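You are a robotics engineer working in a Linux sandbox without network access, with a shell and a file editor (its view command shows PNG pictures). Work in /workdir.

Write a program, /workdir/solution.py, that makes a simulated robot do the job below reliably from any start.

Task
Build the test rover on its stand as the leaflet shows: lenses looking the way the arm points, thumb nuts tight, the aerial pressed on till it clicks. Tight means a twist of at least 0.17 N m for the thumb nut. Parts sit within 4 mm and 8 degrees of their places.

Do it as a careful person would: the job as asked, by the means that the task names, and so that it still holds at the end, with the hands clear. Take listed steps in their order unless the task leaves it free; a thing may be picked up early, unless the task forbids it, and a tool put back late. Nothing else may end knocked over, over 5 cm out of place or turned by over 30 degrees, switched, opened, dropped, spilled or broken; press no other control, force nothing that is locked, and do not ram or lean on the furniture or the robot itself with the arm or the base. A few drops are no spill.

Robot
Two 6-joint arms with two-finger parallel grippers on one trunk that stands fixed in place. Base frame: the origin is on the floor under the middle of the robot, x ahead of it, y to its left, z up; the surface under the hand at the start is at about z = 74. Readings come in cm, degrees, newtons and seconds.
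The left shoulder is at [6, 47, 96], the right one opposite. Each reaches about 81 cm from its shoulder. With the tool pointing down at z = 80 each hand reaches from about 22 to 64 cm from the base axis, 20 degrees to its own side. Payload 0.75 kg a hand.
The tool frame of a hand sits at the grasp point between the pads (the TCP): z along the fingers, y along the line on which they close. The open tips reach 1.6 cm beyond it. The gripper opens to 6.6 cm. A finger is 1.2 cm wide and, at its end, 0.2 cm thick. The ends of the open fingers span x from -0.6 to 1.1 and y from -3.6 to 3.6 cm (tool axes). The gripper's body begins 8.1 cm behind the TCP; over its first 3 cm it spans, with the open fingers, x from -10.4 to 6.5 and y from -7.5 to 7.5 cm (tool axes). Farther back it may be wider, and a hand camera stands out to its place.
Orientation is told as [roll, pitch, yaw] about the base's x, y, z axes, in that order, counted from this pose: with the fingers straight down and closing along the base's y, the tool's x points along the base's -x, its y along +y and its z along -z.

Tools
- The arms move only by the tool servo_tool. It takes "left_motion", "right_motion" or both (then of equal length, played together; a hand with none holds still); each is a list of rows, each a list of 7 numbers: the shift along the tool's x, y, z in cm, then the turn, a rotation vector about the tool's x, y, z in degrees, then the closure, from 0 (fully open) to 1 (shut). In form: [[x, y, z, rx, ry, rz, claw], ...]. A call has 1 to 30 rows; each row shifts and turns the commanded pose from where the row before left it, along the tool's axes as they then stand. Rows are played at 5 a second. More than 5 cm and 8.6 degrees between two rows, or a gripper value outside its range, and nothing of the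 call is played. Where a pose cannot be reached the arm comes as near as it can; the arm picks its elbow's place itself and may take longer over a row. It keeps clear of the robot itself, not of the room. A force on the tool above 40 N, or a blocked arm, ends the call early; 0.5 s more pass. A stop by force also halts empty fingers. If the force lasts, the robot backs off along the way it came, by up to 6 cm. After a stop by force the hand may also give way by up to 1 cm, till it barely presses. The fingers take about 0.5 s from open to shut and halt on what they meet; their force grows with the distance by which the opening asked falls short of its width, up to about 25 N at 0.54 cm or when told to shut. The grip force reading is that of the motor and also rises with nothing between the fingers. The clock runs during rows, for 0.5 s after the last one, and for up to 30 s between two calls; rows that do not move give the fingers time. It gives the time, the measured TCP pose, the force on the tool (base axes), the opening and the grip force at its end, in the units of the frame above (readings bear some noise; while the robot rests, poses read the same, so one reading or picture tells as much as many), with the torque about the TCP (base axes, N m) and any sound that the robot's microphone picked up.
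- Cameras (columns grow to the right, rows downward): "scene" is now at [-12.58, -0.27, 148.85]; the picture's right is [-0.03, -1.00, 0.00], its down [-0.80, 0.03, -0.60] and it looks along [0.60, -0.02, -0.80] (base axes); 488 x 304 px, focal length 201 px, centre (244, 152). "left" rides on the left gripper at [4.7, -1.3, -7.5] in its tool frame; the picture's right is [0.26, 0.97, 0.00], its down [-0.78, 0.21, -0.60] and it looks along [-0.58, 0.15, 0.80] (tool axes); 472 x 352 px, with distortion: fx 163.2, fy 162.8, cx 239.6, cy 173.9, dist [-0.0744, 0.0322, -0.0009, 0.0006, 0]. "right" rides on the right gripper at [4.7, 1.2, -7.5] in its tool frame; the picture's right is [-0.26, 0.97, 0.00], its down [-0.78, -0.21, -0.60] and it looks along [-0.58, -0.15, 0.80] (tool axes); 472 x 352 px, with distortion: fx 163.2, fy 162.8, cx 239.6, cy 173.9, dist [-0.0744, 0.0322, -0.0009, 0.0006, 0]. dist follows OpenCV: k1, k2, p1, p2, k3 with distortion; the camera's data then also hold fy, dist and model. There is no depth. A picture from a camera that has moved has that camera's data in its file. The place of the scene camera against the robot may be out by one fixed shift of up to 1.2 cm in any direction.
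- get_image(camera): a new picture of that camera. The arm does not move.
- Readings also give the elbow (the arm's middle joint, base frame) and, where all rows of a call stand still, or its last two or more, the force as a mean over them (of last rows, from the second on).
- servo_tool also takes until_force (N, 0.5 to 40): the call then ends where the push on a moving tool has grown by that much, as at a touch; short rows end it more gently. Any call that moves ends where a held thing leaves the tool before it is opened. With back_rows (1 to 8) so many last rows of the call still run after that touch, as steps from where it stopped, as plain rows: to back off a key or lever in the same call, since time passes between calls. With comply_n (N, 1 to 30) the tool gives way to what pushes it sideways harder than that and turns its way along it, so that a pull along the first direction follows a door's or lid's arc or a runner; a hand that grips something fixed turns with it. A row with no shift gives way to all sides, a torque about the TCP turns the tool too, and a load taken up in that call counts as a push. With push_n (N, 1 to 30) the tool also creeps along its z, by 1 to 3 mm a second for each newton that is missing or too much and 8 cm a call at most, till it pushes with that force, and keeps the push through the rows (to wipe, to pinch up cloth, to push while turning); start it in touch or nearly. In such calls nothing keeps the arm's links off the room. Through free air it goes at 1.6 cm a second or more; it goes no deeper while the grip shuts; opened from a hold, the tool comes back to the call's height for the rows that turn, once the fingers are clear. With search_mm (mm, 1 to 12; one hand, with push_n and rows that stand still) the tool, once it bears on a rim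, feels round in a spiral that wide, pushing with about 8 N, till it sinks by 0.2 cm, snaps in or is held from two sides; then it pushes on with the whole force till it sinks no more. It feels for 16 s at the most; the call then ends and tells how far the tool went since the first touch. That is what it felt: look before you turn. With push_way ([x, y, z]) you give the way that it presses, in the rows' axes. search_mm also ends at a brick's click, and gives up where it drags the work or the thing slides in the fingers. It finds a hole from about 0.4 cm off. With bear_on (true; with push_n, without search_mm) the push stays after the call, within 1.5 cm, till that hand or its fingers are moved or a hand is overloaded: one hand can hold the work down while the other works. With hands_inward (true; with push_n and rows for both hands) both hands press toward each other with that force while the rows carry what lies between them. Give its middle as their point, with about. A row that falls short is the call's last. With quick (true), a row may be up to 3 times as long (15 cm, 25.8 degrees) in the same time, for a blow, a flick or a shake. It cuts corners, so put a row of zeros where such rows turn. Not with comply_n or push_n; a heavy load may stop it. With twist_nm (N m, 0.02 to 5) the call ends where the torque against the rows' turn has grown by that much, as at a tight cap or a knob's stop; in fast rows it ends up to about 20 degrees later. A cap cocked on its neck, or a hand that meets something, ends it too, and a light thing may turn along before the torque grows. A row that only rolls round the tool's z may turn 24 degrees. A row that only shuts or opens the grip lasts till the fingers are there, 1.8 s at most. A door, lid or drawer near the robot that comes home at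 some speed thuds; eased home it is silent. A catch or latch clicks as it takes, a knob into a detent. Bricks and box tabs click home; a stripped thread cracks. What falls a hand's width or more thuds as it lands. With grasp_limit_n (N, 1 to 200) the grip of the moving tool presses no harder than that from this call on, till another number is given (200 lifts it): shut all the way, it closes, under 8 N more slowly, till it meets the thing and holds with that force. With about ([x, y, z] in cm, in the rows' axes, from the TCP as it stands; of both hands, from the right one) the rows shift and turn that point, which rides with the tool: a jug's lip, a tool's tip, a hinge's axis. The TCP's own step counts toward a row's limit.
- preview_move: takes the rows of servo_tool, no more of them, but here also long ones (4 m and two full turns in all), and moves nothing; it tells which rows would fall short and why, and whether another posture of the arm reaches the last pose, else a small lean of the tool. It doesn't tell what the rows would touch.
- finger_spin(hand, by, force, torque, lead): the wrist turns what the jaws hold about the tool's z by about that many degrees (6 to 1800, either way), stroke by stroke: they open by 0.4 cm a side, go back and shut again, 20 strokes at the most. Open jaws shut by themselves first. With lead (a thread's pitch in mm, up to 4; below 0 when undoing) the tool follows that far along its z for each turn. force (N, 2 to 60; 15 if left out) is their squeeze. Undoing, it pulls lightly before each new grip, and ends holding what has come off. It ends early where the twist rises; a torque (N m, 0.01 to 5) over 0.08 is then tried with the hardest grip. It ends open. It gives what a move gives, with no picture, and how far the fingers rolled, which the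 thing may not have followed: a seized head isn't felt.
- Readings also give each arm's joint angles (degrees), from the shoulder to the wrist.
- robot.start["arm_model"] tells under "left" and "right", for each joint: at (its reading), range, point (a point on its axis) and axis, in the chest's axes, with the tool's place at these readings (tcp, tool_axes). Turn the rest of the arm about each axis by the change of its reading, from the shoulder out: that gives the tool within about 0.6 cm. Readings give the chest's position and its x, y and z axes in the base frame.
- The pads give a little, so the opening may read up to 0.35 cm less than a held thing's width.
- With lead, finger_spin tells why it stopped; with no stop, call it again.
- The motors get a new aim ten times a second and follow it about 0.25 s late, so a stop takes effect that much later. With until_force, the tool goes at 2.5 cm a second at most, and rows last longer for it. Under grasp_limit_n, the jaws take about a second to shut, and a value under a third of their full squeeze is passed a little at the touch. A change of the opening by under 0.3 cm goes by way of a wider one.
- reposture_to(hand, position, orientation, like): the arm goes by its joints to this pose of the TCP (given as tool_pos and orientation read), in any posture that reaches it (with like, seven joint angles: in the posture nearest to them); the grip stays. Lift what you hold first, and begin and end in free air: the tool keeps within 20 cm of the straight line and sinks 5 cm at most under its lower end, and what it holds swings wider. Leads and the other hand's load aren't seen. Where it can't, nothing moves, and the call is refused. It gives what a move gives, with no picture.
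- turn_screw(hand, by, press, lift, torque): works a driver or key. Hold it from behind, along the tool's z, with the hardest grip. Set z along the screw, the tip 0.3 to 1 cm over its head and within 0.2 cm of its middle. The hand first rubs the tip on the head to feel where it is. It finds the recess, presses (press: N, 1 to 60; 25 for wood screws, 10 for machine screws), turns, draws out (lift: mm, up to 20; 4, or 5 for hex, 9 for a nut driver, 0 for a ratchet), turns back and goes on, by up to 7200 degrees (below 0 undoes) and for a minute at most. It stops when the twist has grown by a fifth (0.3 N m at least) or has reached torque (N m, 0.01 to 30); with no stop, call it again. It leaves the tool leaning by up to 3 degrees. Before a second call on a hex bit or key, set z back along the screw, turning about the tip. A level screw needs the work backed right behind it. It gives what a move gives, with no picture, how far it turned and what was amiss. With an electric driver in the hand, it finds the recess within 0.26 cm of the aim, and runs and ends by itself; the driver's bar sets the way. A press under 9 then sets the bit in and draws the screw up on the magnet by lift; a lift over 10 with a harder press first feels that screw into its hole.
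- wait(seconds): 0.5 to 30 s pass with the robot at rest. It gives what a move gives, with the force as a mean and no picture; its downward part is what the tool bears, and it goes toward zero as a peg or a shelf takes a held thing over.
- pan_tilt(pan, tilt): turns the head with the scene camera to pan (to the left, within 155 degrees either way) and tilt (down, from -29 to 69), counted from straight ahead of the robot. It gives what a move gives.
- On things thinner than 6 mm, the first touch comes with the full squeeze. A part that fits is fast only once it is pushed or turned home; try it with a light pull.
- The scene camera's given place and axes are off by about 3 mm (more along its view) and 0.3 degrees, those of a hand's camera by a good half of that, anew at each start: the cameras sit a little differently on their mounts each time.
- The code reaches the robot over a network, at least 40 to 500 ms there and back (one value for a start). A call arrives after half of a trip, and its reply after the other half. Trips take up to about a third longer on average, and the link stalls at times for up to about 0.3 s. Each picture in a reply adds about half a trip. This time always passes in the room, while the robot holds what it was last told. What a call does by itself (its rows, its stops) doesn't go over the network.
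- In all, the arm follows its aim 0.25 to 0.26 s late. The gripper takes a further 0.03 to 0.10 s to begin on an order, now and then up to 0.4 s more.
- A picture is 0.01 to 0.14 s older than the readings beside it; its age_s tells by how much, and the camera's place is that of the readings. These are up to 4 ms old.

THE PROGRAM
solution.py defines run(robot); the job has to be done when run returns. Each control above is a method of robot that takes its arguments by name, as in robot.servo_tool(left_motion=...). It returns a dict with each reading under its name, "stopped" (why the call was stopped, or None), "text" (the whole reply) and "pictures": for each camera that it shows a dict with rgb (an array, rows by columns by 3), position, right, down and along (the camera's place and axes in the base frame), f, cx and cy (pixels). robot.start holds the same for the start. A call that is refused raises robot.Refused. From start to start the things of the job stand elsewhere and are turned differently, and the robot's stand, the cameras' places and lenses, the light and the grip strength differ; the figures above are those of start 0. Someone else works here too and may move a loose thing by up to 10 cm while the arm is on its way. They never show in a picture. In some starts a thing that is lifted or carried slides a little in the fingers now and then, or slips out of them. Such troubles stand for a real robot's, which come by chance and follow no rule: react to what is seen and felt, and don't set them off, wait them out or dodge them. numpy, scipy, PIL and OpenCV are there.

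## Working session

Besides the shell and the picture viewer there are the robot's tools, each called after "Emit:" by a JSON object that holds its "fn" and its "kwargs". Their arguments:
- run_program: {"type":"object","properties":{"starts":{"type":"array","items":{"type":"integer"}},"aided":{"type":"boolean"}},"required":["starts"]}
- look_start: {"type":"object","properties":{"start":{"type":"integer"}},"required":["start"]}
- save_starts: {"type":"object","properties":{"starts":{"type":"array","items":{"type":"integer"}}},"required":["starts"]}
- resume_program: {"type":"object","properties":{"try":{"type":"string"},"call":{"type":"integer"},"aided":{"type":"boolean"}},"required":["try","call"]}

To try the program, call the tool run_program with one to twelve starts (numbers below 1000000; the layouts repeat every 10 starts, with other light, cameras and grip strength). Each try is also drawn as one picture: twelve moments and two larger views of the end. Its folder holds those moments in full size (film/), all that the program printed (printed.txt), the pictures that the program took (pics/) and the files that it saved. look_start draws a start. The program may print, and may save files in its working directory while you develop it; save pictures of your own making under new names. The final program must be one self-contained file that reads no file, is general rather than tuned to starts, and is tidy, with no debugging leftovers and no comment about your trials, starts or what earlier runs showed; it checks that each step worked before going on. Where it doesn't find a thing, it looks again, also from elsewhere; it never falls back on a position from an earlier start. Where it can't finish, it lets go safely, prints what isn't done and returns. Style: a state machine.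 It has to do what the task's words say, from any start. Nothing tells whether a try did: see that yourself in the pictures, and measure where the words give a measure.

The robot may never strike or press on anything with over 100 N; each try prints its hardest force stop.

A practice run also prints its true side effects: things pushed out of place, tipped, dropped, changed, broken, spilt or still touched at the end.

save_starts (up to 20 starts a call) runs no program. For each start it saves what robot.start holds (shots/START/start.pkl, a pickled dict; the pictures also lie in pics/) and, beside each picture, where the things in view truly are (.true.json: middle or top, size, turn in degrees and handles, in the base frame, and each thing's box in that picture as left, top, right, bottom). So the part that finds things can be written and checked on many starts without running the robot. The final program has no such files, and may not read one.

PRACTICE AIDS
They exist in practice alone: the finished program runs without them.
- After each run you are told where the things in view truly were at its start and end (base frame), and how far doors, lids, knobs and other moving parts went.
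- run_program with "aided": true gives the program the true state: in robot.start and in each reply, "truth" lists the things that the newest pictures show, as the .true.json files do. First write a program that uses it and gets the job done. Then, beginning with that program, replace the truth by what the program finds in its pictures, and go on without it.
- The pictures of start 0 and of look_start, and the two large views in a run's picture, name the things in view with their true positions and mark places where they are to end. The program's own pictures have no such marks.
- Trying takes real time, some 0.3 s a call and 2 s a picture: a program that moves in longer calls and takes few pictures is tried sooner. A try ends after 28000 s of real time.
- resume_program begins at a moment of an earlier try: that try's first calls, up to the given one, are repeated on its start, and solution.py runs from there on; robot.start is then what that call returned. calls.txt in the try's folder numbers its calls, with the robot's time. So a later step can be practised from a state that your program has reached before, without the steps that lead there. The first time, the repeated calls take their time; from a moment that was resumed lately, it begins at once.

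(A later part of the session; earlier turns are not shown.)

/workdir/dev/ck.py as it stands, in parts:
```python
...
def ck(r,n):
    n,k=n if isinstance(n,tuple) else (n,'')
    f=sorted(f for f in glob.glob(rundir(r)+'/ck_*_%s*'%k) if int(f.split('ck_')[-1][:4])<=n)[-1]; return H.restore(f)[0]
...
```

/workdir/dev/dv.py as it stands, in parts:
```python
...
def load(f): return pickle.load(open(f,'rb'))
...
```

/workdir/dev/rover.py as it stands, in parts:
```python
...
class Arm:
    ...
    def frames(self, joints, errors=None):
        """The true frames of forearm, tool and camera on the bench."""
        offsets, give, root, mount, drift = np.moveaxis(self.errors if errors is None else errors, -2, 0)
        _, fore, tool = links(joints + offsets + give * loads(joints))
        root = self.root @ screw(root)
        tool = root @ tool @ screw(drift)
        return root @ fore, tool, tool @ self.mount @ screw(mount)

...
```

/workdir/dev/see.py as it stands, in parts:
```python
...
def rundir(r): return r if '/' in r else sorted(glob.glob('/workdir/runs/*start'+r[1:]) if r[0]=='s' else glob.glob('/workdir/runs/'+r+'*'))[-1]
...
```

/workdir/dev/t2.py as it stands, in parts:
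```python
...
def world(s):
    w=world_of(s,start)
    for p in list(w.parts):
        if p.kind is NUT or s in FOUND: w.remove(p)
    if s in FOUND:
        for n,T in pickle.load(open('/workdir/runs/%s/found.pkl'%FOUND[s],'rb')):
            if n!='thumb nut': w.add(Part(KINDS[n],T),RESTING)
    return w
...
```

```bash
cd /workdir/dev; awk -F'[][ ]' '$2>=148 && $2<=176' ../runs/041_start150/printed.txt | cut -c1-200; cat > t4.py <<'E'
from ck import *
r='041_start150';L=load(rundir(r)+'/moves.pkl'); a=ck(r,176).world.arms[1]
for m in L:
    if 160<=m['n']<=176: print(m['n'],m['by'],m['q'].round(1),(m['aims'][-1]-m['q']).round(1),a.frames(m['q'])[1][:3,3].round(1),m['F'])
E
./py t4.py
```

```text
[149 274s 338s]     travel left [-45  23  82   6  71 135] dq [ 0.24 -0.04  0.13 -0.13 -0.41  0.32]
[150 274s 338s]     look 44 left 0.89 cam 0.1 0.09
[151 276s 340s]     travel left [-70  31  85  41  79 101] dq [ 0.04 -0.08  0.46 -0.02 -0.07 -0.24]
[152 276s 341s]     look 45 left 0.87 cam 0.1 0.10
[152 276s 344s]   admit chassis [-14.   31.3   3.1] 0.93 up 1.00
[152 276s 344s] PLAN chassis  (-0.44, -0.48)
[152 276s 344s]   route 11.4 (0.1s) [('right', 0.3, 'SEAT', 'tilt 30')]
[152 276s 344s] PICK chassis  (-0.44, -0.48)
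[153 283s 348s]     travel left [  0 -25 100   0 100 100] dq [-0.09 -0.22  0.    0.28  0.08  0.24]
[155 290s 351s]     travel right [ 58  54  50  14  54 -43] dq [ 0.14 -0.8   0.97 -0.08 -0.65  0.15]
[156 290s 352s]     look 46 right 0.89 cam 0.2 0.10 0.90/362 moved [ 0.1  -0.1  -0.2   0.01  0.06  0.  ] 
[158 292s 354s]     approach r err [0.1  0.   0.   0.04 0.02 0.03]
[159 292s 354s]     look 47 right 0.87 cam 0.1 0.06 0.89/342 moved [-0.   -0.    0.1  -0.02 -0.05  0.02] 
[162 296s 356s]     approach r err [-0.2   0.1   0.3  -0.03  0.02  0.08]
[167 307s 375s]     wiggle () F[ 1  3 -4] M[-0.24  0.09  0.07] 
[170 313s 382s]     wiggle () F[ 1  1 -4] M[-0.14  0.14  0.04] 
[174 317s 385s]     draw r 1.0 10 [0.05 0.08 0.78] F[ 6 12 -5] M[-0.06  0.07 -0.03]
[174 317s 385s] TROUBLE out of reach in ['pick', 'draw', 'step']
[174 317s 385s] RECOVER chassis  (-0.44, -0.48)
[176 319s 388s]     look 48 right 0.88 cam 0.2 0.08 0.94/235 moved [-0.3   0.9  -0.   -0.07 -0.08 -0.06] 
[176 319s 388s] PLAN chassis  (-0.44, -0.48)
[176 319s 388s]   route 1.9 (0.0s) [('right', 0.26, 'SEAT', 'tilt 30')]
[176 319s 388s] FIT chassis  (-0.44, -0.48)
160 aim [ 59.6  62.3  39.9  13.4  54.8 -41.3] [ 0.3 -0.3 -1.8 -0.1  0.5  0.4] [-19.   28.2   6. ] [-7.2, -13.2, 1.6]
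161 aim [ 59.9  65.1  36.   12.9  55.9 -40.6] [ 0.3 -0.5 -1.4 -0.1  0.1  0.4] [-18.9  28.7   5.1] [-7.1, -13.1, 2.0]
162 aim [ 60.1  67.1  33.   12.6  56.8 -40.2] [ 0.4 -0.8 -0.6 -0.1 -0.6  0.5] [-18.9  29.1   4.6] [-7.9, -13.4, 2.1]
163 take [ 60.2  67.4  32.3  12.6  56.9 -39.6] [ 0.2 -1.1  0.1 -0.  -0.7 -0.1] [-19.   29.3   4.7] [-7.0, -11.7, 1.5]
164 trace [ 60.2  65.5  22.4  10.6  69.1 -35.4] [-0.1 -2.9 -1.1 -0.2  0.1  0.5] [-19.1  29.2  11.7] [7.7, 13.2, -5.1]
165 aim [ 60.2  65.5  22.9  10.5  69.2 -35.3] [-0.  -1.5 -1.   0.2 -0.3 -0.1] [-19.2  29.1  11.4] [-1.9, -2.8, -2.1]
166 aim [ 60.2  66.3  21.5  10.3  70.4 -34.8] [-0.  -1.5 -1.4  0.1 -0.2 -0. ] [-19.3  29.   11.2] [-5.5, -7.9, -3.5]
167 wiggle [ 60.2  66.1  22.9  10.1  69.5 -35.2] [-0.  -1.3 -2.9  0.3  0.7  0.4] [-19.2  28.8  10.5] [1.2, 2.9, -4.4]
168 aim [ 60.2  66.4  22.3  10.2  70.  -35.1] [-0.  -1.8  0.   0.  -0.8 -0. ] [-19.3  28.8  10.6] [-0.7, -1.7, -1.7]
169 aim [ 60.2  66.   23.4  10.8  68.7 -35.6] [ 0.  -2.8 -0.   0.2 -0.9 -0.3] [-19.3  29.   10.5] [3.3, 6.4, -3.8]
170 wiggle [ 60.2  65.7  24.1  10.6  68.4 -35.8] [-0.  -2.5 -0.8  0.4 -0.6 -0.1] [-19.3  29.   10.5] [1.3, 0.7, -3.5]
171 aim [ 60.2  65.6  24.1  10.6  68.9 -35.9] [ 0.  -1.5 -0.5  0.  -0.7  0. ] [-19.4  28.9  10.5] [-2.8, -5.2, -2.3]
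172 aim [ 60.2  66.4  22.   10.6  69.1 -35.5] [-0.  -3.3  0.6  0.4 -1.5  0. ] [-19.1  29.2  10.9] [0.7, 0.0, -4.8]
173 aim [ 60.2  65.6  23.2  10.5  68.  -35.2] [-0.1 -3.4 -0.6  0.4 -0.6 -0.2] [-19.1  29.3  11.2] [6.2, 10.4, -5.9]
174 aim [ 60.2  64.1  23.9  10.6  68.1 -35.3] [-0.2 -1.9 -3.3  0.4  1.6 -0.1] [-19.1  29.3  12.4] [5.5, 12.4, -5.3]
175 trace [ 58.9  53.5  38.6  11.4  66.4 -37.3] [-0.3 -2.9 -0.8  0.4 -0.6 -0.5] [-19.3  26.5  15.4] [1.0, 1.8, -5.7]
```

```bash
cd /workdir; ls; wc -l src/*; cat solution.py; ls dev | head -80; ls runs | tail
```

```text
dev
pics
runs
shots
solution.py
src
src_old
start0
tmp
   110 src/10_geometry.py
   258 src/20_shapes.py
   136 src/30_models.py
   254 src/40_vision.py
   162 src/50_arm.py
   123 src/55_parts.py
   216 src/60_world.py
   288 src/65_find.py
   305 src/70_plan.py
   247 src/75_move.py
   101 src/78_scout.py
   468 src/80_build.py
  2668 total
import sys; sys.path.insert(0,'/workdir/dev')
from harness import *
def run(robot):
    go_on(4); G['most']=14; G['until']=3600
    main(robot)
__pycache__
ba.py
ba2.py
base0.py
build.py
cat2
ck.py
col.py
dbg.py
dry.py
dv.py
ed.py
em.py
fr.py
fr2.py
geo.py
harness.py
hist.py
ins.py
l2
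last.sh
lg
mont.py
mv.py
oldadjust.py
plot.py
py
refit.py
reinit.py
replay.py
rover.py
see.py
sets.py
sf.py
sg.py
sm
t1.py
t2.py
t3.py
t4.py
tf.py
tint2.py
top.py
up.py
zoom.py
038_start127
038_start129
039_start131
039_start132
039_start134
039_start138
041_start143
041_start150
041_start155
041_start156
```

```bash
cd /workdir; cat src/65_find.py; cat dev/ed.py
```

```text
# ---------------------------------------------------------------- finding things

# For each paint, as logarithms against the mat: brightness, red less green, yellow less blue;
# then the scatter of the brightness, and that of the colour along and across its own hue.
TINTS = np.array([
    (0, 0.1, 0.2, 1.5, 1, 1), (-0.05, 0, 0, 0.3, 0.025, 0.02), (0.42, 0.05, 0.11, 0.2, 0.025, 0.025),
    (0.4, 0.07, 0.13, 0.4, 0.04, 0.025), (0.4, 0.06, 0.09, 0.45, 0.035, 0.025), (-1, 0.06, 0.09, 0.6, 0.045, 0.03),
    (0.15, 0.25, 1.1, 0.5, 0.5, 0.06), (0.2, 0.21, 1.1, 0.5, 0.35, 0.06), (0, 0.58, 1, 0.6, 0.45, 0.12),
    (-0.5, 1.15, 0.7, 0.45, 0.35, 0.1), (-0.35, -0.7, 0.28, 0.45, 0.32, 0.07), (-0.1, -0.3, -0.6, 0.4, 0.3, 0.06),
    (-0.25, -0.1, -0.5, 0.5, 0.38, 0.05), (-0.1, 0.11, 0.21, 0.4, 0.15, 0.04), (-0.35, 0.065, 0.1, 0.2, 0.03, 0.025)])
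GREY = np.array([0.055, 0.1])
LOOSE, VIEWED = spread(5, 0.35), spread(0.2, 0.15)
Sighting = namedtuple("Sighting", "score sure backing pose doubt evidence")


def find_bench(picture, bodies):
    """The pose of the robot's base on the bench, from the yellow stand in the scene camera's picture."""
    camera = camera_pose(picture)
    view, found = View(picture, camera), []
    _, red, yellow = np.moveaxis(view.tones, -1, 0)
    _, _, stats, middles = cv2.connectedComponentsWithStats(np.uint8((yellow > 0.2) & (abs(red) < 0.4 * yellow)))
    for ray in view.rays(middles[1 + np.argsort(-stats[1:, 4])[:4]]):
        stand = camera[:3, 3] + ray * (MAT_HEIGHT + 4 - camera[2, 3]) / ray[2]
        for _ in range(3):
            view.pose = shift(*STAND_AT, 4) @ shift(*-stand) @ camera
            Fit([view], spread((0.3, 0.3, 2), (2, 3, 1))).run(Contour(view, bodies, (), 1, 6))
            contour = Fit([view], spread((0.1, 0.1, 1), 1)).run(Contour(view, bodies, (), 1, 6))
            found.append((contour.backing()[0] + contour.backing(bodies[1])[0], camera @ inverse(view.pose)))
        backing, bench = max(found, key=lambda pair: pair[0])
        if backing > 1.35:
            return inverse(frame((upright(bench[:3, 2]) @ bench)[:3, :3], bench[:3, 3]))
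    return None


class Evidence:
    """The odds of each paint at every other pixel of a view, and what known bodies put there."""

    def __init__(self, view, bodies):
        self.view, self.bodies = view, []
        self.rays = view.rays(np.moveaxis(np.mgrid[:view.size[1]:2, :view.size[0]:2][::-1], 0, -1) + 0.5)
        self.depth = np.where(view.open[::2, ::2], np.inf, 0)
        self.paint = np.full(self.depth.shape, UNKNOWN)
        for body in bodies:
            self.cover(body)
        light = np.log(cv2.resize(np.float32(view.rgb), self.depth.shape[::-1], interpolation=cv2.INTER_AREA) + 10)
        tint, plain = light @ MIX.T, np.isin(self.paint, (MAT, TABLE, WHITE))
        tint -= np.median(np.vstack([tint[0, :1], tint[plain] - TINTS[self.paint[plain], :3]]), axis=0)
        odds = []
        for mean, scatter in TINTS.reshape(-1, 2, 3):
            a, b = unit(mean[1:] - GREY)
            off = (tint - np.float32(mean)) @ np.float32(np.array([EX, (0, a, -b), (0, b, a)]) / scatter)
            odds.append((1 + (off * off).sum(-1) / 7) ** -5 / np.float32(scatter.prod()))
        self.odds = np.log(odds / np.max(odds, axis=0) + 0.03)
        self.odds[UNKNOWN] = -0.7
        self.odds[WHITE:METAL + 1, light.min(-1) > np.log(250)] = 0
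        # Slate is what black looks like where it faces the light.
        self.odds[SLATE] = np.maximum(self.odds[SLATE], self.odds[BLACK] - 0.1)

    def cast(self, body):
        """The pixels at which a body would show, with its depths and paints there."""
        sight = body.centre - self.view.centre
        room = sight @ sight - body.shape.radius ** 2
        rows, columns = np.nonzero((self.rays @ sight > np.sqrt(abs(room))) | (room < 0))
        scene = Scene([body], self.view.centre)
        depth, met = scene.cast(self.rays[rows, columns])
        front = depth < self.depth[rows, columns]
        return (rows[front], columns[front]), depth[front], scene.paint[met[front]]

    def cover(self, body):
        where, depth, paint = self.cast(body)
        self.depth[where], self.paint[where] = depth, paint
        self.bodies.append(body)

    def gains(self, paint, where):
        return self.odds[(paint, *where)] - self.odds[(self.paint[where], *where)]

    def quick_scores(self, shape, poses):
        """How much better each pose of a shape explains the colours, less what spills over its outline."""
        directions, points, paints, areas = shape.sights
        local = np.float32(inverse(self.view.pose) @ poses)
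        sight = np.einsum("ni,nij->nj", carry(local, shape.middle), local[:, :3, :3])
        nearest = (sight @ directions.T).argmin(1)
        x, y, z = (local[:, :3, :3] @ points[nearest] + local[:, :3, 3:]).swapaxes(0, 1)
        where = tuple(np.clip((v / np.maximum(z, 0.1) * self.view.focal + middle + 0.5) / 2, 0, size - 1).astype(int)
                      for v, middle, size in zip((y, x), self.view.middle[::-1].tolist(), self.depth.shape))
        gains = self.gains(paints[nearest], where) * (np.sqrt(x * x + y * y + z * z) < self.depth[where] + 0.3)
        return (gains[:, :60].mean(1) - 0.8 * np.maximum(gains[:, 60:], 0).mean(1)) * areas[nearest]

    def seeds(self, kind, count):
        """Poses in which a part would show its paints at pixels that nothing explains yet."""
        shape, pixels = kind.shape, tuple(np.indices(self.depth.shape))
        points, _, paints = shape.faces
        own, ground = np.unique(paints), self.view.centre[:2] - self.rays[..., :2] * (self.view.centre[2] - 2) / self.rays[..., 2:]
        near = within(TABLE_SPAN, ground) & (self.rays[..., 2] < -0.3)
        odd = np.array([cv2.erode(np.uint8(near & (self.depth > 0) & (self.gains(paint, pixels) > 0.6)), np.ones((2, 2)))
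                        for paint in own])
        if not odd.any():
            return np.zeros((0, 4, 4))
        blobs = cv2.connectedComponents(odd.reshape(-1, odd.shape[2]))[1][odd.reshape(-1, odd.shape[2]) > 0]
        paint, rows, columns = np.nonzero(odd)
        weights = np.bincount(blobs)[blobs] ** -0.3 * self.gains(own[paint], (rows, columns)) ** 2
        weights /= np.bincount(paint, weights)[paint]
        chosen = RANDOM.choice(len(blobs), count, p=weights / weights.sum())
        spots = np.array([RANDOM.choice(points[paints == each], count) for each in own])[paint[chosen], range(count)]
        beds, chances = shape.beds
        lying, manner = beds[RANDOM.choice(len(beds), count, p=chances)], RANDOM.random(count)
        lying[manner < 0.3] = shift(z=-shape.low[2])
        lying[manner > 0.8] = screw(RANDOM.normal((0, 0, 0, 0, 0, 4), (0.5, 0.5, 0, 0, 0, 3), (count, 6))[manner > 0.8]) @ lying[manner > 0.8]
        poses = frame(position=np.outer(RANDOM.random(count) < 0.3, -EZ)) @ turn(EZ, RANDOM.uniform(0, 360, count)) @ lying
        spots, rays = (poses @ np.c_[spots, np.ones(count)][..., None])[:, :3, 0], self.rays[rows[chosen], columns[chosen]]
        return frame(position=self.view.centre - spots + rays * (spots - self.view.centre)[:, 2:] / rays[:, 2:]) @ poses


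def within(span, points):
    return ((points[..., :2] > span[0]) & (points[..., :2] < span[1])).all(-1)


def ground_under(points):
    return np.where(within(MAT_SPAN, points), 0, -1)


def distinct(kind, poses, count, degrees=35):
    """The first so many poses that differ from those before them."""
    centres, left, chosen = carry(poses, kind.shape.middle), np.ones(len(poses), bool), []
    while left.any() and len(chosen) < count:
        chosen.append(left.argmax())
        angles = angle_between((poses[chosen[-1]] @ kind.twins)[:, None], poses).min(0)
        left &= (angles > degrees) | (norm(centres - centres[chosen[-1]], axis=1) > kind.shape.radius / 2)
    return poses[chosen]


def flipped(shape, pose):
    middle = shape.faces[0].mean(0)
    return pose @ shift(*middle) @ turn(np.eye(3), 180) @ shift(*-middle)


def buried(evidence, points, depth):
    """The share of each set of points that lies so deep inside things on the table."""
    return np.mean(clearance(evidence[0].bodies[1:], points[..., None, :], -depth, depth) < 0, -1)


def likely_poses(kind, seeds, evidence):
    """The poses that explain the colours best, from seeds that are improved in rounds."""
    shape = kind.shape

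    def scores(poses):
        corners = carry(poses, shape.hull[:25])
        gaps = (corners[..., 2] - ground_under(corners)).min(1)
        total = sum(each.quick_scores(shape, poses) for each in evidence)
        return total - abs(total) * (np.interp(gaps, (-2, -0.3, 0.3, 1.5, 12), (1, 0, 0, 0.1, 0.2))
                                     + np.minimum(6 * buried(evidence, corners, 0.35), 0.8))

    if not len(seeds):
        return seeds
    poses = seeds[np.argsort(-scores(seeds))[:600]]
    for size, count in ((1, 24), (0.8, 20), (0.6, 16), (0.5, 12), (0.35, 10), (0.25, 8), (0.15, 8)):
        poses = distinct(kind, poses, count)
        twists = size * RANDOM.normal(0, (0.12, 0.12, 0.25, 0.6, 0.6, 0.3), (len(poses), 50, 6))
        twists[:, 0], twists[:, :20, (0, 1, 5)] = 0, 0
        centres = frame(position=carry(poses, shape.middle))[:, None]
        tries = centres @ screw(twists) @ inverse(centres) @ poses[:, None]
        merits = scores(tries.reshape(-1, 4, 4)).reshape(len(poses), -1)
        poses = tries[range(len(poses)), merits.argmax(1)][np.argsort(-merits.max(1))]
    return distinct(kind, poses, 4)


def at_rest(kind, pose):
    """The pose near this one in which the part sits in its holder or lies flat, if there is one."""
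    centre = carry(pose, kind.shape.middle)
    for home in kind.homes:
        homes = home @ kind.twins
        if norm(carry(home, kind.shape.middle) - centre) < 1 and angle_between(homes, pose).min() < 47:
            return homes[angle_between(homes, pose).argmin()]
    beds, chances = kind.shape.beds
    ups = beds[:, 2, :3] @ pose[:3, :3].T
    for up in ups[(chances > 0.02) & (ups[:, 2] > 0.96)]:
        flat = shift(*centre) @ upright(up) @ shift(*-centre) @ pose
        points = carry(flat, kind.shape.edges)
        lowest, levels = points[:, 2].min(), ground_under(points[points[:, 2] < points[:, 2].min() + 0.1])
        if abs(lowest - levels.max()) < 0.7 and np.mean(levels == levels.max()) > 0.5:
            return shift(z=levels.max() - lowest) @ flat
    return None


def bore_seen(view, pose):
    """From -1 to 1, how well a dark spot shows where a nut's bore would. Its outline is much alike from all sides."""
    facing = unit(view.centre - pose[:3, 3]) @ pose[:3, 2]
    ring = np.vstack([np.zeros(3), 0.58 * turn(EZ, range(0, 360, 45))[:, :3, 0]]) + 1.8 * (facing > 0) * EZ
    middle, *tones = cv2.remap(view.tones, np.float32([view.project(carry(pose, ring))[0]]), None, cv2.INTER_LINEAR)[0, :, 0]
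    return np.clip((sorted(tones)[2] - middle) / 0.05 - 0.4, -1, 1) * np.interp(abs(facing), (0.35, 0.7), (0, 1))


def examine(kind, pose, doubt, evidence):
    """Fits a part's edges from this pose on, and tells how well the pictures bear it out."""
    part = Part(kind, pose)
    fit = Fit([part] + [each.view for each in evidence], block_diag(doubt, *[VIEWED] * len(evidence)))
    for reach, shares, finest in ((7, (1, 0.7, 0.5), 1), (4, (2, 1, 0.5), 0.9), (3, (1, 0), 0.8)):
        contours = [Contour(each.view, [part], each.bodies, reach) for each in evidence]
        fit.settle(contours, shares, finest)
    score, tally, pose = 0, np.zeros(5), part.pose
    shown = [inverse(each.view.pose) @ pose for each in evidence]
    fit.undo()
    for each, contour, local in zip(evidence, contours, shown):
        where, _, paint = each.cast(Part(kind, each.view.pose @ local))
        gain, (backing, count) = each.gains(paint, where).sum(), contour.backing()
        score += gain + 8 * (contour.support - 0.4) @ (0.4 + 0.6 * contour.contrast)
        if kind is NUT:
            score += len(paint) * bore_seen(each.view, each.view.pose @ local)
        tally += backing * count, count, each.odds[(paint, *where)].sum(), gain, len(paint)
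    backing, (odds, gain) = tally[0] / (tally[1] + 3), tally[2:4] / (tally[4] + 5)
    DEV.append((backing, odds, gain, tally[1]))  # DEV
    points, normals, _ = kind.shape.faces
    inside = max(buried(evidence, carry(pose, points - 0.1 * normals)[::10], 0.01),
                 3 * buried(evidence, carry(pose, kind.shape.hull), 0.5))
    sure = backing > 0.6 and odds > 0.5 - 3 * backing and gain > max(2.4 - 3 * backing, 0) and inside < 0.2
    return Sighting(score * (1 - inside), sure, backing, pose, fit.doubt[:6, :6], evidence)


def sight(kind, evidence, expected=()):
    """The best sighting of one more part of this kind, or None."""
    found, shape = [], kind.shape

    def clearest(pose):
        merits = [each.quick_scores(shape, pose[None])[0] / norm(each.view.centre - pose[:3, 3]) for each in evidence]
        return [evidence[n] for n in np.argsort(merits)[-3:] if merits[n] > 0]

    def note(sighting, credit):
        credit *= np.interp(sighting.pose[2, 2], (-1, -0.3, 0.9, 1), (0.92, 1, 1, 1.05))
        points = carry(sighting.pose, shape.edges)
        rests = (within(TABLE_SPAN, points.mean(0)) and clearance(evidence[0].bodies, points, 0, 2) < 1.2
                 and np.mean(points[:, 2] < ground_under(points) - 0.6) < 0.1)
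        found.append(sighting._replace(score=credit * sighting.backing * sighting.score * rests, sure=sighting.sure and rests))

    def consider(poses, views=None):
        for pose in poses:
            some = views or clearest(pose)
            if some:
                note(examine(kind, pose, LOOSE, some), 0.92)
                rest = at_rest(kind, found[-1].pose)
                if rest is not None:
                    note(examine(kind, rest, RESTING, some), 1)

    def turn_about(points, rotations):
        """Considers poses that leave one piece of the part where the best sighting has it."""
        pivots, views = frame(position=points)[:, None], best().evidence
        turned = best().pose @ pivots @ frame(rotations.as_matrix()) @ inverse(pivots)
        consider(likely_poses(kind, turned.reshape(-1, 4, 4), views), views)

    def best():
        return max(found, key=lambda sighting: (sighting.sure, sighting.score), default=None)

    for home, some in zip(kind.homes, map(clearest, kind.homes)):
        sighting = some and examine(kind, home, RESTING, some)
        if sighting and sighting.sure:
            note(sighting, 1.05)
            if sighting.backing > 0.75:
                return sighting
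    consider(expected)
    if kind.round:
        spots = np.mgrid[tuple(slice(*ends, 0.5) for ends in TABLE_SPAN.T)].reshape(2, -1).T
        poses = frame(position=np.c_[spots, ground_under(spots)])
        consider(distinct(kind, poses[np.argsort(-sum(each.quick_scores(shape, poses) for each in evidence))], 4))
    for again in range(3):
        seeds = np.concatenate([each.seeds(kind, 6000 // len(evidence)) for each in evidence])
        for sighting in found if again == 2 else ():
            seeds = seeds[norm(carry(seeds, shape.middle) - carry(sighting.pose, shape.middle), axis=1) > 5]
        consider(likely_poses(kind, seeds, evidence))
        if found and best().sure:
            break
    if found and kind is NUT:
        middle = shift(*carry(best().pose, shape.middle))
        consider(distinct(kind, middle @ frame(Rotation.create_group("I").as_matrix()) @ shift(*-shape.middle), 30, 25),
                 best().evidence)
        consider([best().pose])
    elif found:
        views, (points, _, paints) = best().evidence, shape.faces
        turn_about(RANDOM.uniform(shape.low, shape.high, (80, 3)), Rotation.create_group("O")[1:])
        for paint in np.unique(paints):
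            if best().backing < 0.8:
                turn_about([points[paints == paint].mean(0)], Rotation.random(1200, RANDOM))
        x, y, _ = carry(best().pose, shape.middle)
        standing = frame(position=RANDOM.normal((x, y, -shape.low[2]), (1, 1, 0), (900, 3))) @ turn(EZ, np.arange(900))
        consider(likely_poses(kind, standing @ shift(*-shape.middle[:2]), views)[:2], views)
        consider(flipped(shape, best().pose), views)
    return best()
DEV = []  # DEV
import glob,re
def path(k): return glob.glob(f'/workdir/src/{k}*.py')[0] if str(k)[0].isdigit() else f'/workdir/dev/{k}.py'
def rep(k,a,b):
    f=path(k); s=open(f).read(); assert s.count(a)==1,(k,s.count(a),a); open(f,'w').write(s.replace(a,b))
def span(s,name):
    lo=0
    for nm in name.split('.'):
        m=re.compile(r'^( *)(def|class) '+nm+r'\b',re.M).search(s,lo); assert m,name; lo=m.start()
    ind=len(m.group(1)); e=re.compile(r'\n\s*\n(?= {0,%d}\S)|\n(?= {0,%d}\S)|\n*\Z'%(ind,ind)).search(s,m.end())
    return lo,e.start()
def fn(k,name,new):
    f=path(k); s=open(f).read(); a,b=span(s,name); new=new.strip('\n')
    open(f,'w').write(s[:a]+new+s[b:] if new else s[:a].rstrip('\n')+s[b:])
def after(k,name,new):
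    f=path(k); s=open(f).read(); a,b=span(s,name); open(f,'w').write(s[:b]+('\n\n' if s[a]==' ' else '\n\n\n')+new.strip('\n')+s[b:])
if __name__=='__main__':
    import sys
    for n in sys.argv[1:]:
        for f in sorted(glob.glob('/workdir/src/*.py')):
            s=open(f).read()
            try: a,b=span(s,n); print(s[a:b])
            except AssertionError: pass
```

```bash
cd /workdir; cat src/75_move.py src/78_scout.py
```

```text
# ---------------------------------------------------------------- moving


class Stopped(Trouble):
    """The robot has ended a motion early."""


def claw_for(width):
    return float(np.clip(0.988 - width / 6.76, 0, 1))


def straight(arm, start, end):
    """Joint angles along the straight way between two poses of the tool."""
    twists = np.outer(np.linspace(0, 1, 10), twist_between(start, end, start[:3, 3]))
    path = arm.solve(screw(twists, start[:3, 3]) @ start)
    if abs(np.diff(path, axis=0)).max() > 25:
        raise Trouble("out of reach")
    return path


class Mover:
    """The robot's controls, in terms of true poses on the bench."""

    def __init__(self, robot, world):
        self.robot, self.world, self.reply, self.clicked = robot, world, None, False

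    def call(self, arm, control, **arguments):
        self.reply = getattr(self.robot, control)(**arguments)
        text = self.reply["text"]
        for sound in re.findall("snap|click|pop", " ".join(re.findall("heard:.*", text))):
            self.clicked = sound != "pop"
        for each in self.world.arms:
            each.read(self.reply)
        self.world.follow_hands()
        if self.reply["stopped"] or "stopped in row" in text or "out of reach" in text:
            arm.aim, arm.strays = arm.joints, np.inf
            if arm.part and "left the tool" in text:
                arm.part.misses, arm.part = 2, None
            raise Stopped(self.reply["stopped"] or "the arm fell short")

    def aim_at(self, arm, aim):
        """Gives the joints this very aim. Rows are relative, and let it stray a little with each call."""
        aim = np.clip(aim, *JOINT_ENDS)
        tool = arm.shoulder @ links(aim)[2]
        angles = Rotation.from_matrix(tool[:3, :3] * (-1, 1, -1)).as_euler("xyz", degrees=True)
        try:
            self.call(arm, "reposture_to", hand=arm.side, position=tool[:3, 3].tolist(), orientation=angles.tolist(),
                      like=np.insert(aim * arm.mirror, 2, 0).tolist())
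            arm.aim, arm.strays = aim, 0
        except self.robot.Refused:
            DEV_SAY("REFUSED", aim, __import__("sys").exc_info()[1])  # DEV
            self.send(arm, [aim])

    def step(self, arm, tool):
        """A short and exact motion. A joint that goes on the same way keeps the lag that friction has given it."""
        change = arm.solve(tool) - arm.joints
        if abs(change).max() > 35 or abs(np.clip(change, *JOINT_ENDS - arm.joints) - change).max() > 1:
            raise Trouble("out of reach")
        before = np.zeros(6) if arm.strays else arm.heading
        arm.heading = np.where(abs(change) > 0.04, np.sign(change), before)
        onward = (arm.heading == before) & (before != 0)
        self.aim_at(arm, np.where(onward, arm.aim + change, arm.aim_for(arm.joints + change, arm.heading)))

    def approach(self, arm, tools):
        """Steps through poses, each step making up for the error of the one before."""
        for tool in tools[:-1]:
            self.step(arm, tool)
        for allowed in (0.45, 0.55, 0.7):
            self.step(arm, tools[-1])
            if norm((arm.tool - tools[-1])[:3, 3]) < allowed:
                return
        raise Trouble("something is in the way")

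    def draw(self, arm, height):
        """Pulls a held part straight up out of its hole, shaking it where it binds."""
        start, lag = arm.tool, 0
        self.relax(arm)
        for _ in range(16):
            before = (arm.tool - start)[2, 3]
            if before > height:
                return
            self.step(arm, shift(z=before + 0.7) @ start)
            lag = max(lag + before + 0.55 - (arm.tool - start)[2, 3], 0)
            if lag > 0.6:
                self.wiggle(arm)
                self.relax(arm)
                lag = 0
        raise Trouble("it is stuck")

    def send(self, arm, aims, claws=None, **options):
        """Takes the arm's aim through these joint angles, a row for each."""
        aims, rows = np.vstack([arm.aim, np.clip(aims, *JOINT_ENDS)]), []
        claws = np.broadcast_to(arm.claw if claws is None else claws, len(aims) - 1)
        poses, longest = links(aims)[2], 2.95 if options.get("quick") else 0.98
        for step, claw in zip(inverse(poses[:-1]) @ poses[1:], claws):
            twist = twist_between(np.eye(4), step, np.zeros(3))
            count = 1 + int(max(norm(twist[3:]) / 5, np.degrees(norm(twist[:3])) / 8.6) / longest)
            rows += [np.r_[twist[3:] @ rotation_by(twist[:3] * n / count) / count, np.degrees(twist[:3]) / count,
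                           claw].tolist() for n in range(count)]
        arm.aim, arm.claw, arm.strays = aims[-1], claws[-1], arm.strays + 1
        for first in range(0, len(rows), 30):
            self.call(arm, "servo_tool", **{arm.side + "_motion": rows[first:first + 30]}, **options)

    def trace(self, arm, paths, pace=1.0, **options):
        """Follows paths of joint angles one after the other, easing into and out of each."""
        joints = [arm.joints[None]]
        for path, pace in zip(paths, np.broadcast_to(pace, len(paths))):
            poses = links(path)[2]
            lengths = np.r_[0, np.maximum(norm(np.diff(poses[:, :3, 3], axis=0), axis=1) / 4,
                                          angle_between(poses[1:], poses[:-1]) / 8).cumsum()] / pace
            speeds = np.ones(int(lengths[-1]) + 2)
            speeds[[0, -1]] = 0.4
            marks = speeds.cumsum() * lengths[-1] / speeds.sum()
            joints.append(np.transpose([np.interp(marks, lengths, column) for column in path.T]))
        joints = np.vstack(joints)
        changes = joints[1:] - joints[np.maximum(np.arange(len(joints) - 1) - 1, 0)]
        changes[-1] = joints[-1] - paths[-1][len(paths[-1]) // 2]
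        self.send(arm, arm.aim_for(joints[1:], changes), **options)

    def travel(self, arm, joints):
        if arm.strays > 12:
            self.relax(arm)
        stops = [arm.joints] + free_path(self.world, arm, np.clip(joints, *JOINT_ENDS))
        self.trace(arm, [np.linspace(a, b, 20) for a, b in zip(stops, stops[1:])])

    def slide(self, arm, tool, pace=0.3):
        """Moves the tool along a straight line."""
        self.trace(arm, [straight(arm, arm.tool, tool)], pace)

    def relax(self, arm):
        """Aims at where the arm is, so that it pushes on nothing."""
        arm.heading = np.zeros(6)
        self.aim_at(arm, arm.aim_for(arm.joints, 0))

    def press(self, arm, point, newtons):
        """Leans straight down on a point with this much more force."""
        torques = -newtons / 100 * np.degrees(arm.sway(1, point)[5, :6])
        self.aim_at(arm, arm.aim + torques / STIFFNESS)

    def wiggle(self, arm, radius=0.7, turns=3):
        """Lets the wrist lead the tool round in a spiral, out and back in."""
        angles = np.arange(1, 6 * turns + 1) * np.pi / 3
        sizes = np.degrees(radius / HAND) * np.sin(angles / turns / 2) ** 2
        swing = np.zeros((len(angles), 6))
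        swing[:, 3] = sizes * np.cos(angles) / max(np.sin(np.radians(arm.joints[4])), 0.4)
        swing[:, 4] = sizes * np.sin(angles)
        swing[:, 5] = 2 * sizes * np.sin(1.5 * angles)
        self.send(arm, arm.aim + swing)

    def open(self, arm, width):
        if abs(claw_for(width) - arm.claw) > 0.05:
            self.send(arm, [arm.aim], claw_for(width))

    def park(self, arm):
        if not arm.parked:
            self.travel(arm, np.r_[PARKED[:5], arm.joints[5]])

    def withdraw(self, arm):
        """Takes a hand that is among things the way that clears them best."""
        if not arm.part and arm.claw == 1:
            self.open(arm, arm.width + PLAY)
        if self.world.room(arm, arm.joints[None], 3)[0] < 1.5:
            back = -arm.tool[:3, 2]
            ways = unit([EZ, back, EZ + back] if arm.part else [back, EZ + back, EZ])
            paths = np.clip(arm.solve(frame(position=ways[:, None] * np.c_[:6]) @ arm.tool), *JOINT_ENDS)
            gaps = np.array([self.world.room(arm, path[1:], 3) for path in paths])
            merits = gaps.mean(1) + 4 * np.minimum(gaps.min(1), 0.2) - abs(paths - arm.joints).max((1, 2)) / 100
            self.trace(arm, [paths[np.argmax(merits - (0, 0.2, 0.4))]], 0.3)

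    def look(self, arm):
        picture = self.robot.get_image(camera=arm.side)["pictures"][arm.side]
        return self.world.observe(arm, self.world.view_from(arm, picture))


class Descent:
    """The way of a held part down into a place. A seat on the rover may move with each picture.

    It keeps the odds of where the hole truly is, which fall wherever the part has met the rim.
    """

    OFFSETS = np.mgrid[-12:13, -12:13].reshape(2, -1).T / 20
    CATCHES = np.exp(-(cdist(OFFSETS, OFFSETS) / 0.13) ** 4)

    def __init__(self, mover, arm, pose):
        self.mover, self.world, self.arm, self.part, self.pose = mover, mover.world, arm, arm.part, pose
        kind = self.part.kind
        self.job = next((job for job in self.world.open_jobs(kind) if self.world.sits(Part(kind, pose), job)), None)
        self.depth = kind.depth if self.job or kind.at_home(pose) else 0
        self.odds = np.exp(-(norm(self.OFFSETS, axis=1) / 0.2) ** 1.5)
        self.likeliest, self.touches = self.odds.argmax(), []
        self.lag, self.under_way = 0, False

    @property
    def target(self):
        return shift(z=self.part.kind.proud) @ self.world.nearest_seat(self.job, self.pose) if self.job else self.pose

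    @property
    def height(self):
        return (self.part.pose - self.target)[2, 3]

    @property
    def give(self):
        """How far the aim may run on past a touch, before the push would turn the part in the fingers."""
        tool = self.arm.tool
        lever = abs(np.cross((self.part.pose - tool)[:3, 3], EZ) @ tool[:3, 1])
        return np.clip(1.2 / (lever + 0.1), 0.3, 0.9)

    def tool_at(self, height):
        return shift(*self.OFFSETS[self.likeliest], height) @ self.target @ self.arm.grip

    def sink(self, floor, give):
        """Steps down to a height, or till something holds the part back by `give`.

        The soft arm slips sideways where it is held back, so the next step leans against that.
        """
        gearing, held_back = self.arm.sway(1, self.part.pose[:3, 3])[3:, :6], 0
        slip = gearing / STIFFNESS @ gearing[2]
        for _ in range(70):
            before = self.height
            if before < floor or self.lag > give:
                break
            stride = 0.28 if -0.6 < before - self.depth < 0.5 else 0.42
            free = self.lag < 0.15 and before > self.depth - 0.05
            self.mover.step(self.arm, self.tool_at(before - stride) if free
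                            else shift(*-held_back * slip[:2] / slip[2], -stride) @ self.arm.tool)
            held_back = max(stride - (before - self.height), -self.lag) * self.under_way
            self.lag, self.under_way = self.lag + held_back, True
            if self.lag > 0.15:
                self.touches.append((self.part.pose - self.target)[:2, 3])
            elif free:
                self.lag /= 2

    def ease(self, tool):
        """Takes the push off by going to this pose."""
        self.mover.relax(self.arm)
        self.mover.step(self.arm, tool)
        self.lag, self.under_way = 0, False

    def missed(self):
        now = (self.part.pose - self.target)[:2, 3]
        spots = [now + touch - self.touches[-1] for touch in self.touches] + [now]
        self.odds *= 1 - 0.8 * self.CATCHES[cdist(spots, self.OFFSETS).argmin(1)].max(0)
        self.odds *= 1 - 0.3 * self.CATCHES[self.likeliest]
        self.likeliest, self.touches = (self.odds @ self.CATCHES).argmax(), []
        self.ease(shift(z=max(self.depth - self.height, 0) + 1.2) @ self.arm.tool)


class Scout:
    """Looks for parts with the hands' cameras, and adds them to the world."""

    BY_SIZE = CHASSIS, DECK, WING, LEG, BATTERY, COMPUTER, CORER, DISH, MAST, WHIP, HEAD, NUT
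    # Places on the bench to look at, and from how far.
    ROUND = ((-21, 16, 31), (-21, 40, 31), (-8, 45, 31), (7.5, 39, 26), (7.5, 27, 26), (-8, 22, 31), (8, 8, 28),
             (-10, 2, 31), (-21, -10, 31), (-8, -22, 31), (8, -10, 28), (6, -38, 31), (-8, -45, 31), (-21, -38, 31))

    def __init__(self, mover):
        self.mover, self.world, self.hints = mover, mover.world, []

    def face(self, point, distance, before, arms):
        """Turns a hand's camera on a point, away from the places before. Gives the arm, or None."""
        def effort(arm):
            return norm(arm.root[:3, 3] - point) + 0.3 * norm(arm.tool[:3, 3] - point)

        for arm in sorted(arms, key=effort):
            goal = vantage(self.world, arm, point, distance, before)
            if goal is not None:
                if not self.world.other(arm).part:
                    self.mover.park(self.world.other(arm))
                self.mover.travel(arm, goal)
                if not arm.part:
                    self.mover.open(arm, WIDE_OPEN)
                return arm
        return None

    def view(self, point, distance, before=()):
        """A list with the contour of one new view of a point, or an empty one."""
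        for farther in (0, 4, 9):
            arm = self.face(point, distance + farther, [contour.view.centre for contour in before], self.world.arms)
            if arm:
                return list(filter(None, [self.mover.look(arm)]))
        return []

    def admit(self, part, sighting):
        part.pose, part.misses, part.proven = sighting.pose, 0, False
        self.world.add(part, 4 * sighting.doubt + spread(0.5, 0.05))

    def search(self):
        if self.world.missing:
            self.sweep()
            self.follow_up()

    def sweep(self):
        """Looks over the whole bench for all that is missing."""
        views = [view for x, y, distance in self.ROUND for view in self.view(RANDOM.normal((x, y, 1), (0.2, 1.5, 0)), distance)]
        evidence = [Evidence(seen.view, self.world.obstacles()) for seen in views]
        for kind in self.BY_SIZE if views else ():
            while self.world.lacks(kind):
                sighting = sight(kind, evidence)
                part = sighting and Part(kind, sighting.pose)
                if part and not (sighting.sure and sighting.backing > (0.9 if kind is NUT else 0.7)):
                    self.hints.append(part)
                if not (part and sighting.sure):
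                    break
                self.admit(part, sighting)
                for each in evidence:
                    each.cover(part)

    def follow_up(self):
        """Looks closely where a part was half seen, and where one that was known is no longer seen."""
        self.hints += [part for part in self.world.parts if part.misses > 1 and not part.job]
        while self.hints:
            hint = self.hints.pop(0)
            if hint in self.world.parts or self.world.lacks(hint.kind):
                self.inspect(hint)

    def inspect(self, part):
        """Looks afresh, from several sides, for a part near the place that it had. Tells whether it is found."""
        if part in self.world.parts:
            self.world.remove(part)
        views, evidence, sighting = [], [], None
        for distance in (18, 16, 17, 30) if part.kind is NUT else (24, 25, 27, 33):
            near = sighting and sighting.sure
            views += self.view(carry(sighting.pose if near else part.pose, part.shape.middle), distance, views)
            evidence += [Evidence(seen.view, self.world.obstacles()) for seen in views[len(evidence):]]
            if len(views) > 1:
                sighting = sight(part.kind, evidence, [part.pose, sighting.pose] if near else [part.pose])
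                if sighting and sighting.sure and sighting.backing > (0.73 if near else 0.8 + (sighting.pose[2, 2] < 0.9)):
                    break
        if sighting and sighting.sure:
            self.admit(part, sighting)
        return part in self.world.parts

    def find_in_hand(self, arm, views):
        """Tries other ways in which the part may lie between the fingers. Tells whether one fits better."""
        part, evidence = arm.part, [Evidence(seen.view, self.world.obstacles(arm.part)) for seen in views]
        pads = arm.tool @ inverse(PAD) @ shift(z=0.6)
        slips = RANDOM.normal(0, (0.03, 0.5, 0.06, 0.4, 0.02, 0.5), (3000, 6)) * RANDOM.uniform(0.2, 1.5, (3000, 1))
        poses = pads @ screw(slips) @ inverse(pads) @ part.pose
        poses = distinct(part.kind, poses[np.argsort(-evidence[0].quick_scores(part.shape, poses))], 4, 8)
        poses = poses if part.proven else [*poses, *flipped(part.shape, part.pose)]
        kept, *others = (examine(part.kind, pose, spread(3, 0.15), evidence) for pose in (part.pose, *poses))
        best = max(others, key=lambda sighting: sighting.score)
        if best.backing < max(kept.backing + 0.1, 0.6) or best.score < kept.score:
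            return False
        part.pose, arm.grip = best.pose, inverse(best.pose) @ arm.tool
        return True
```

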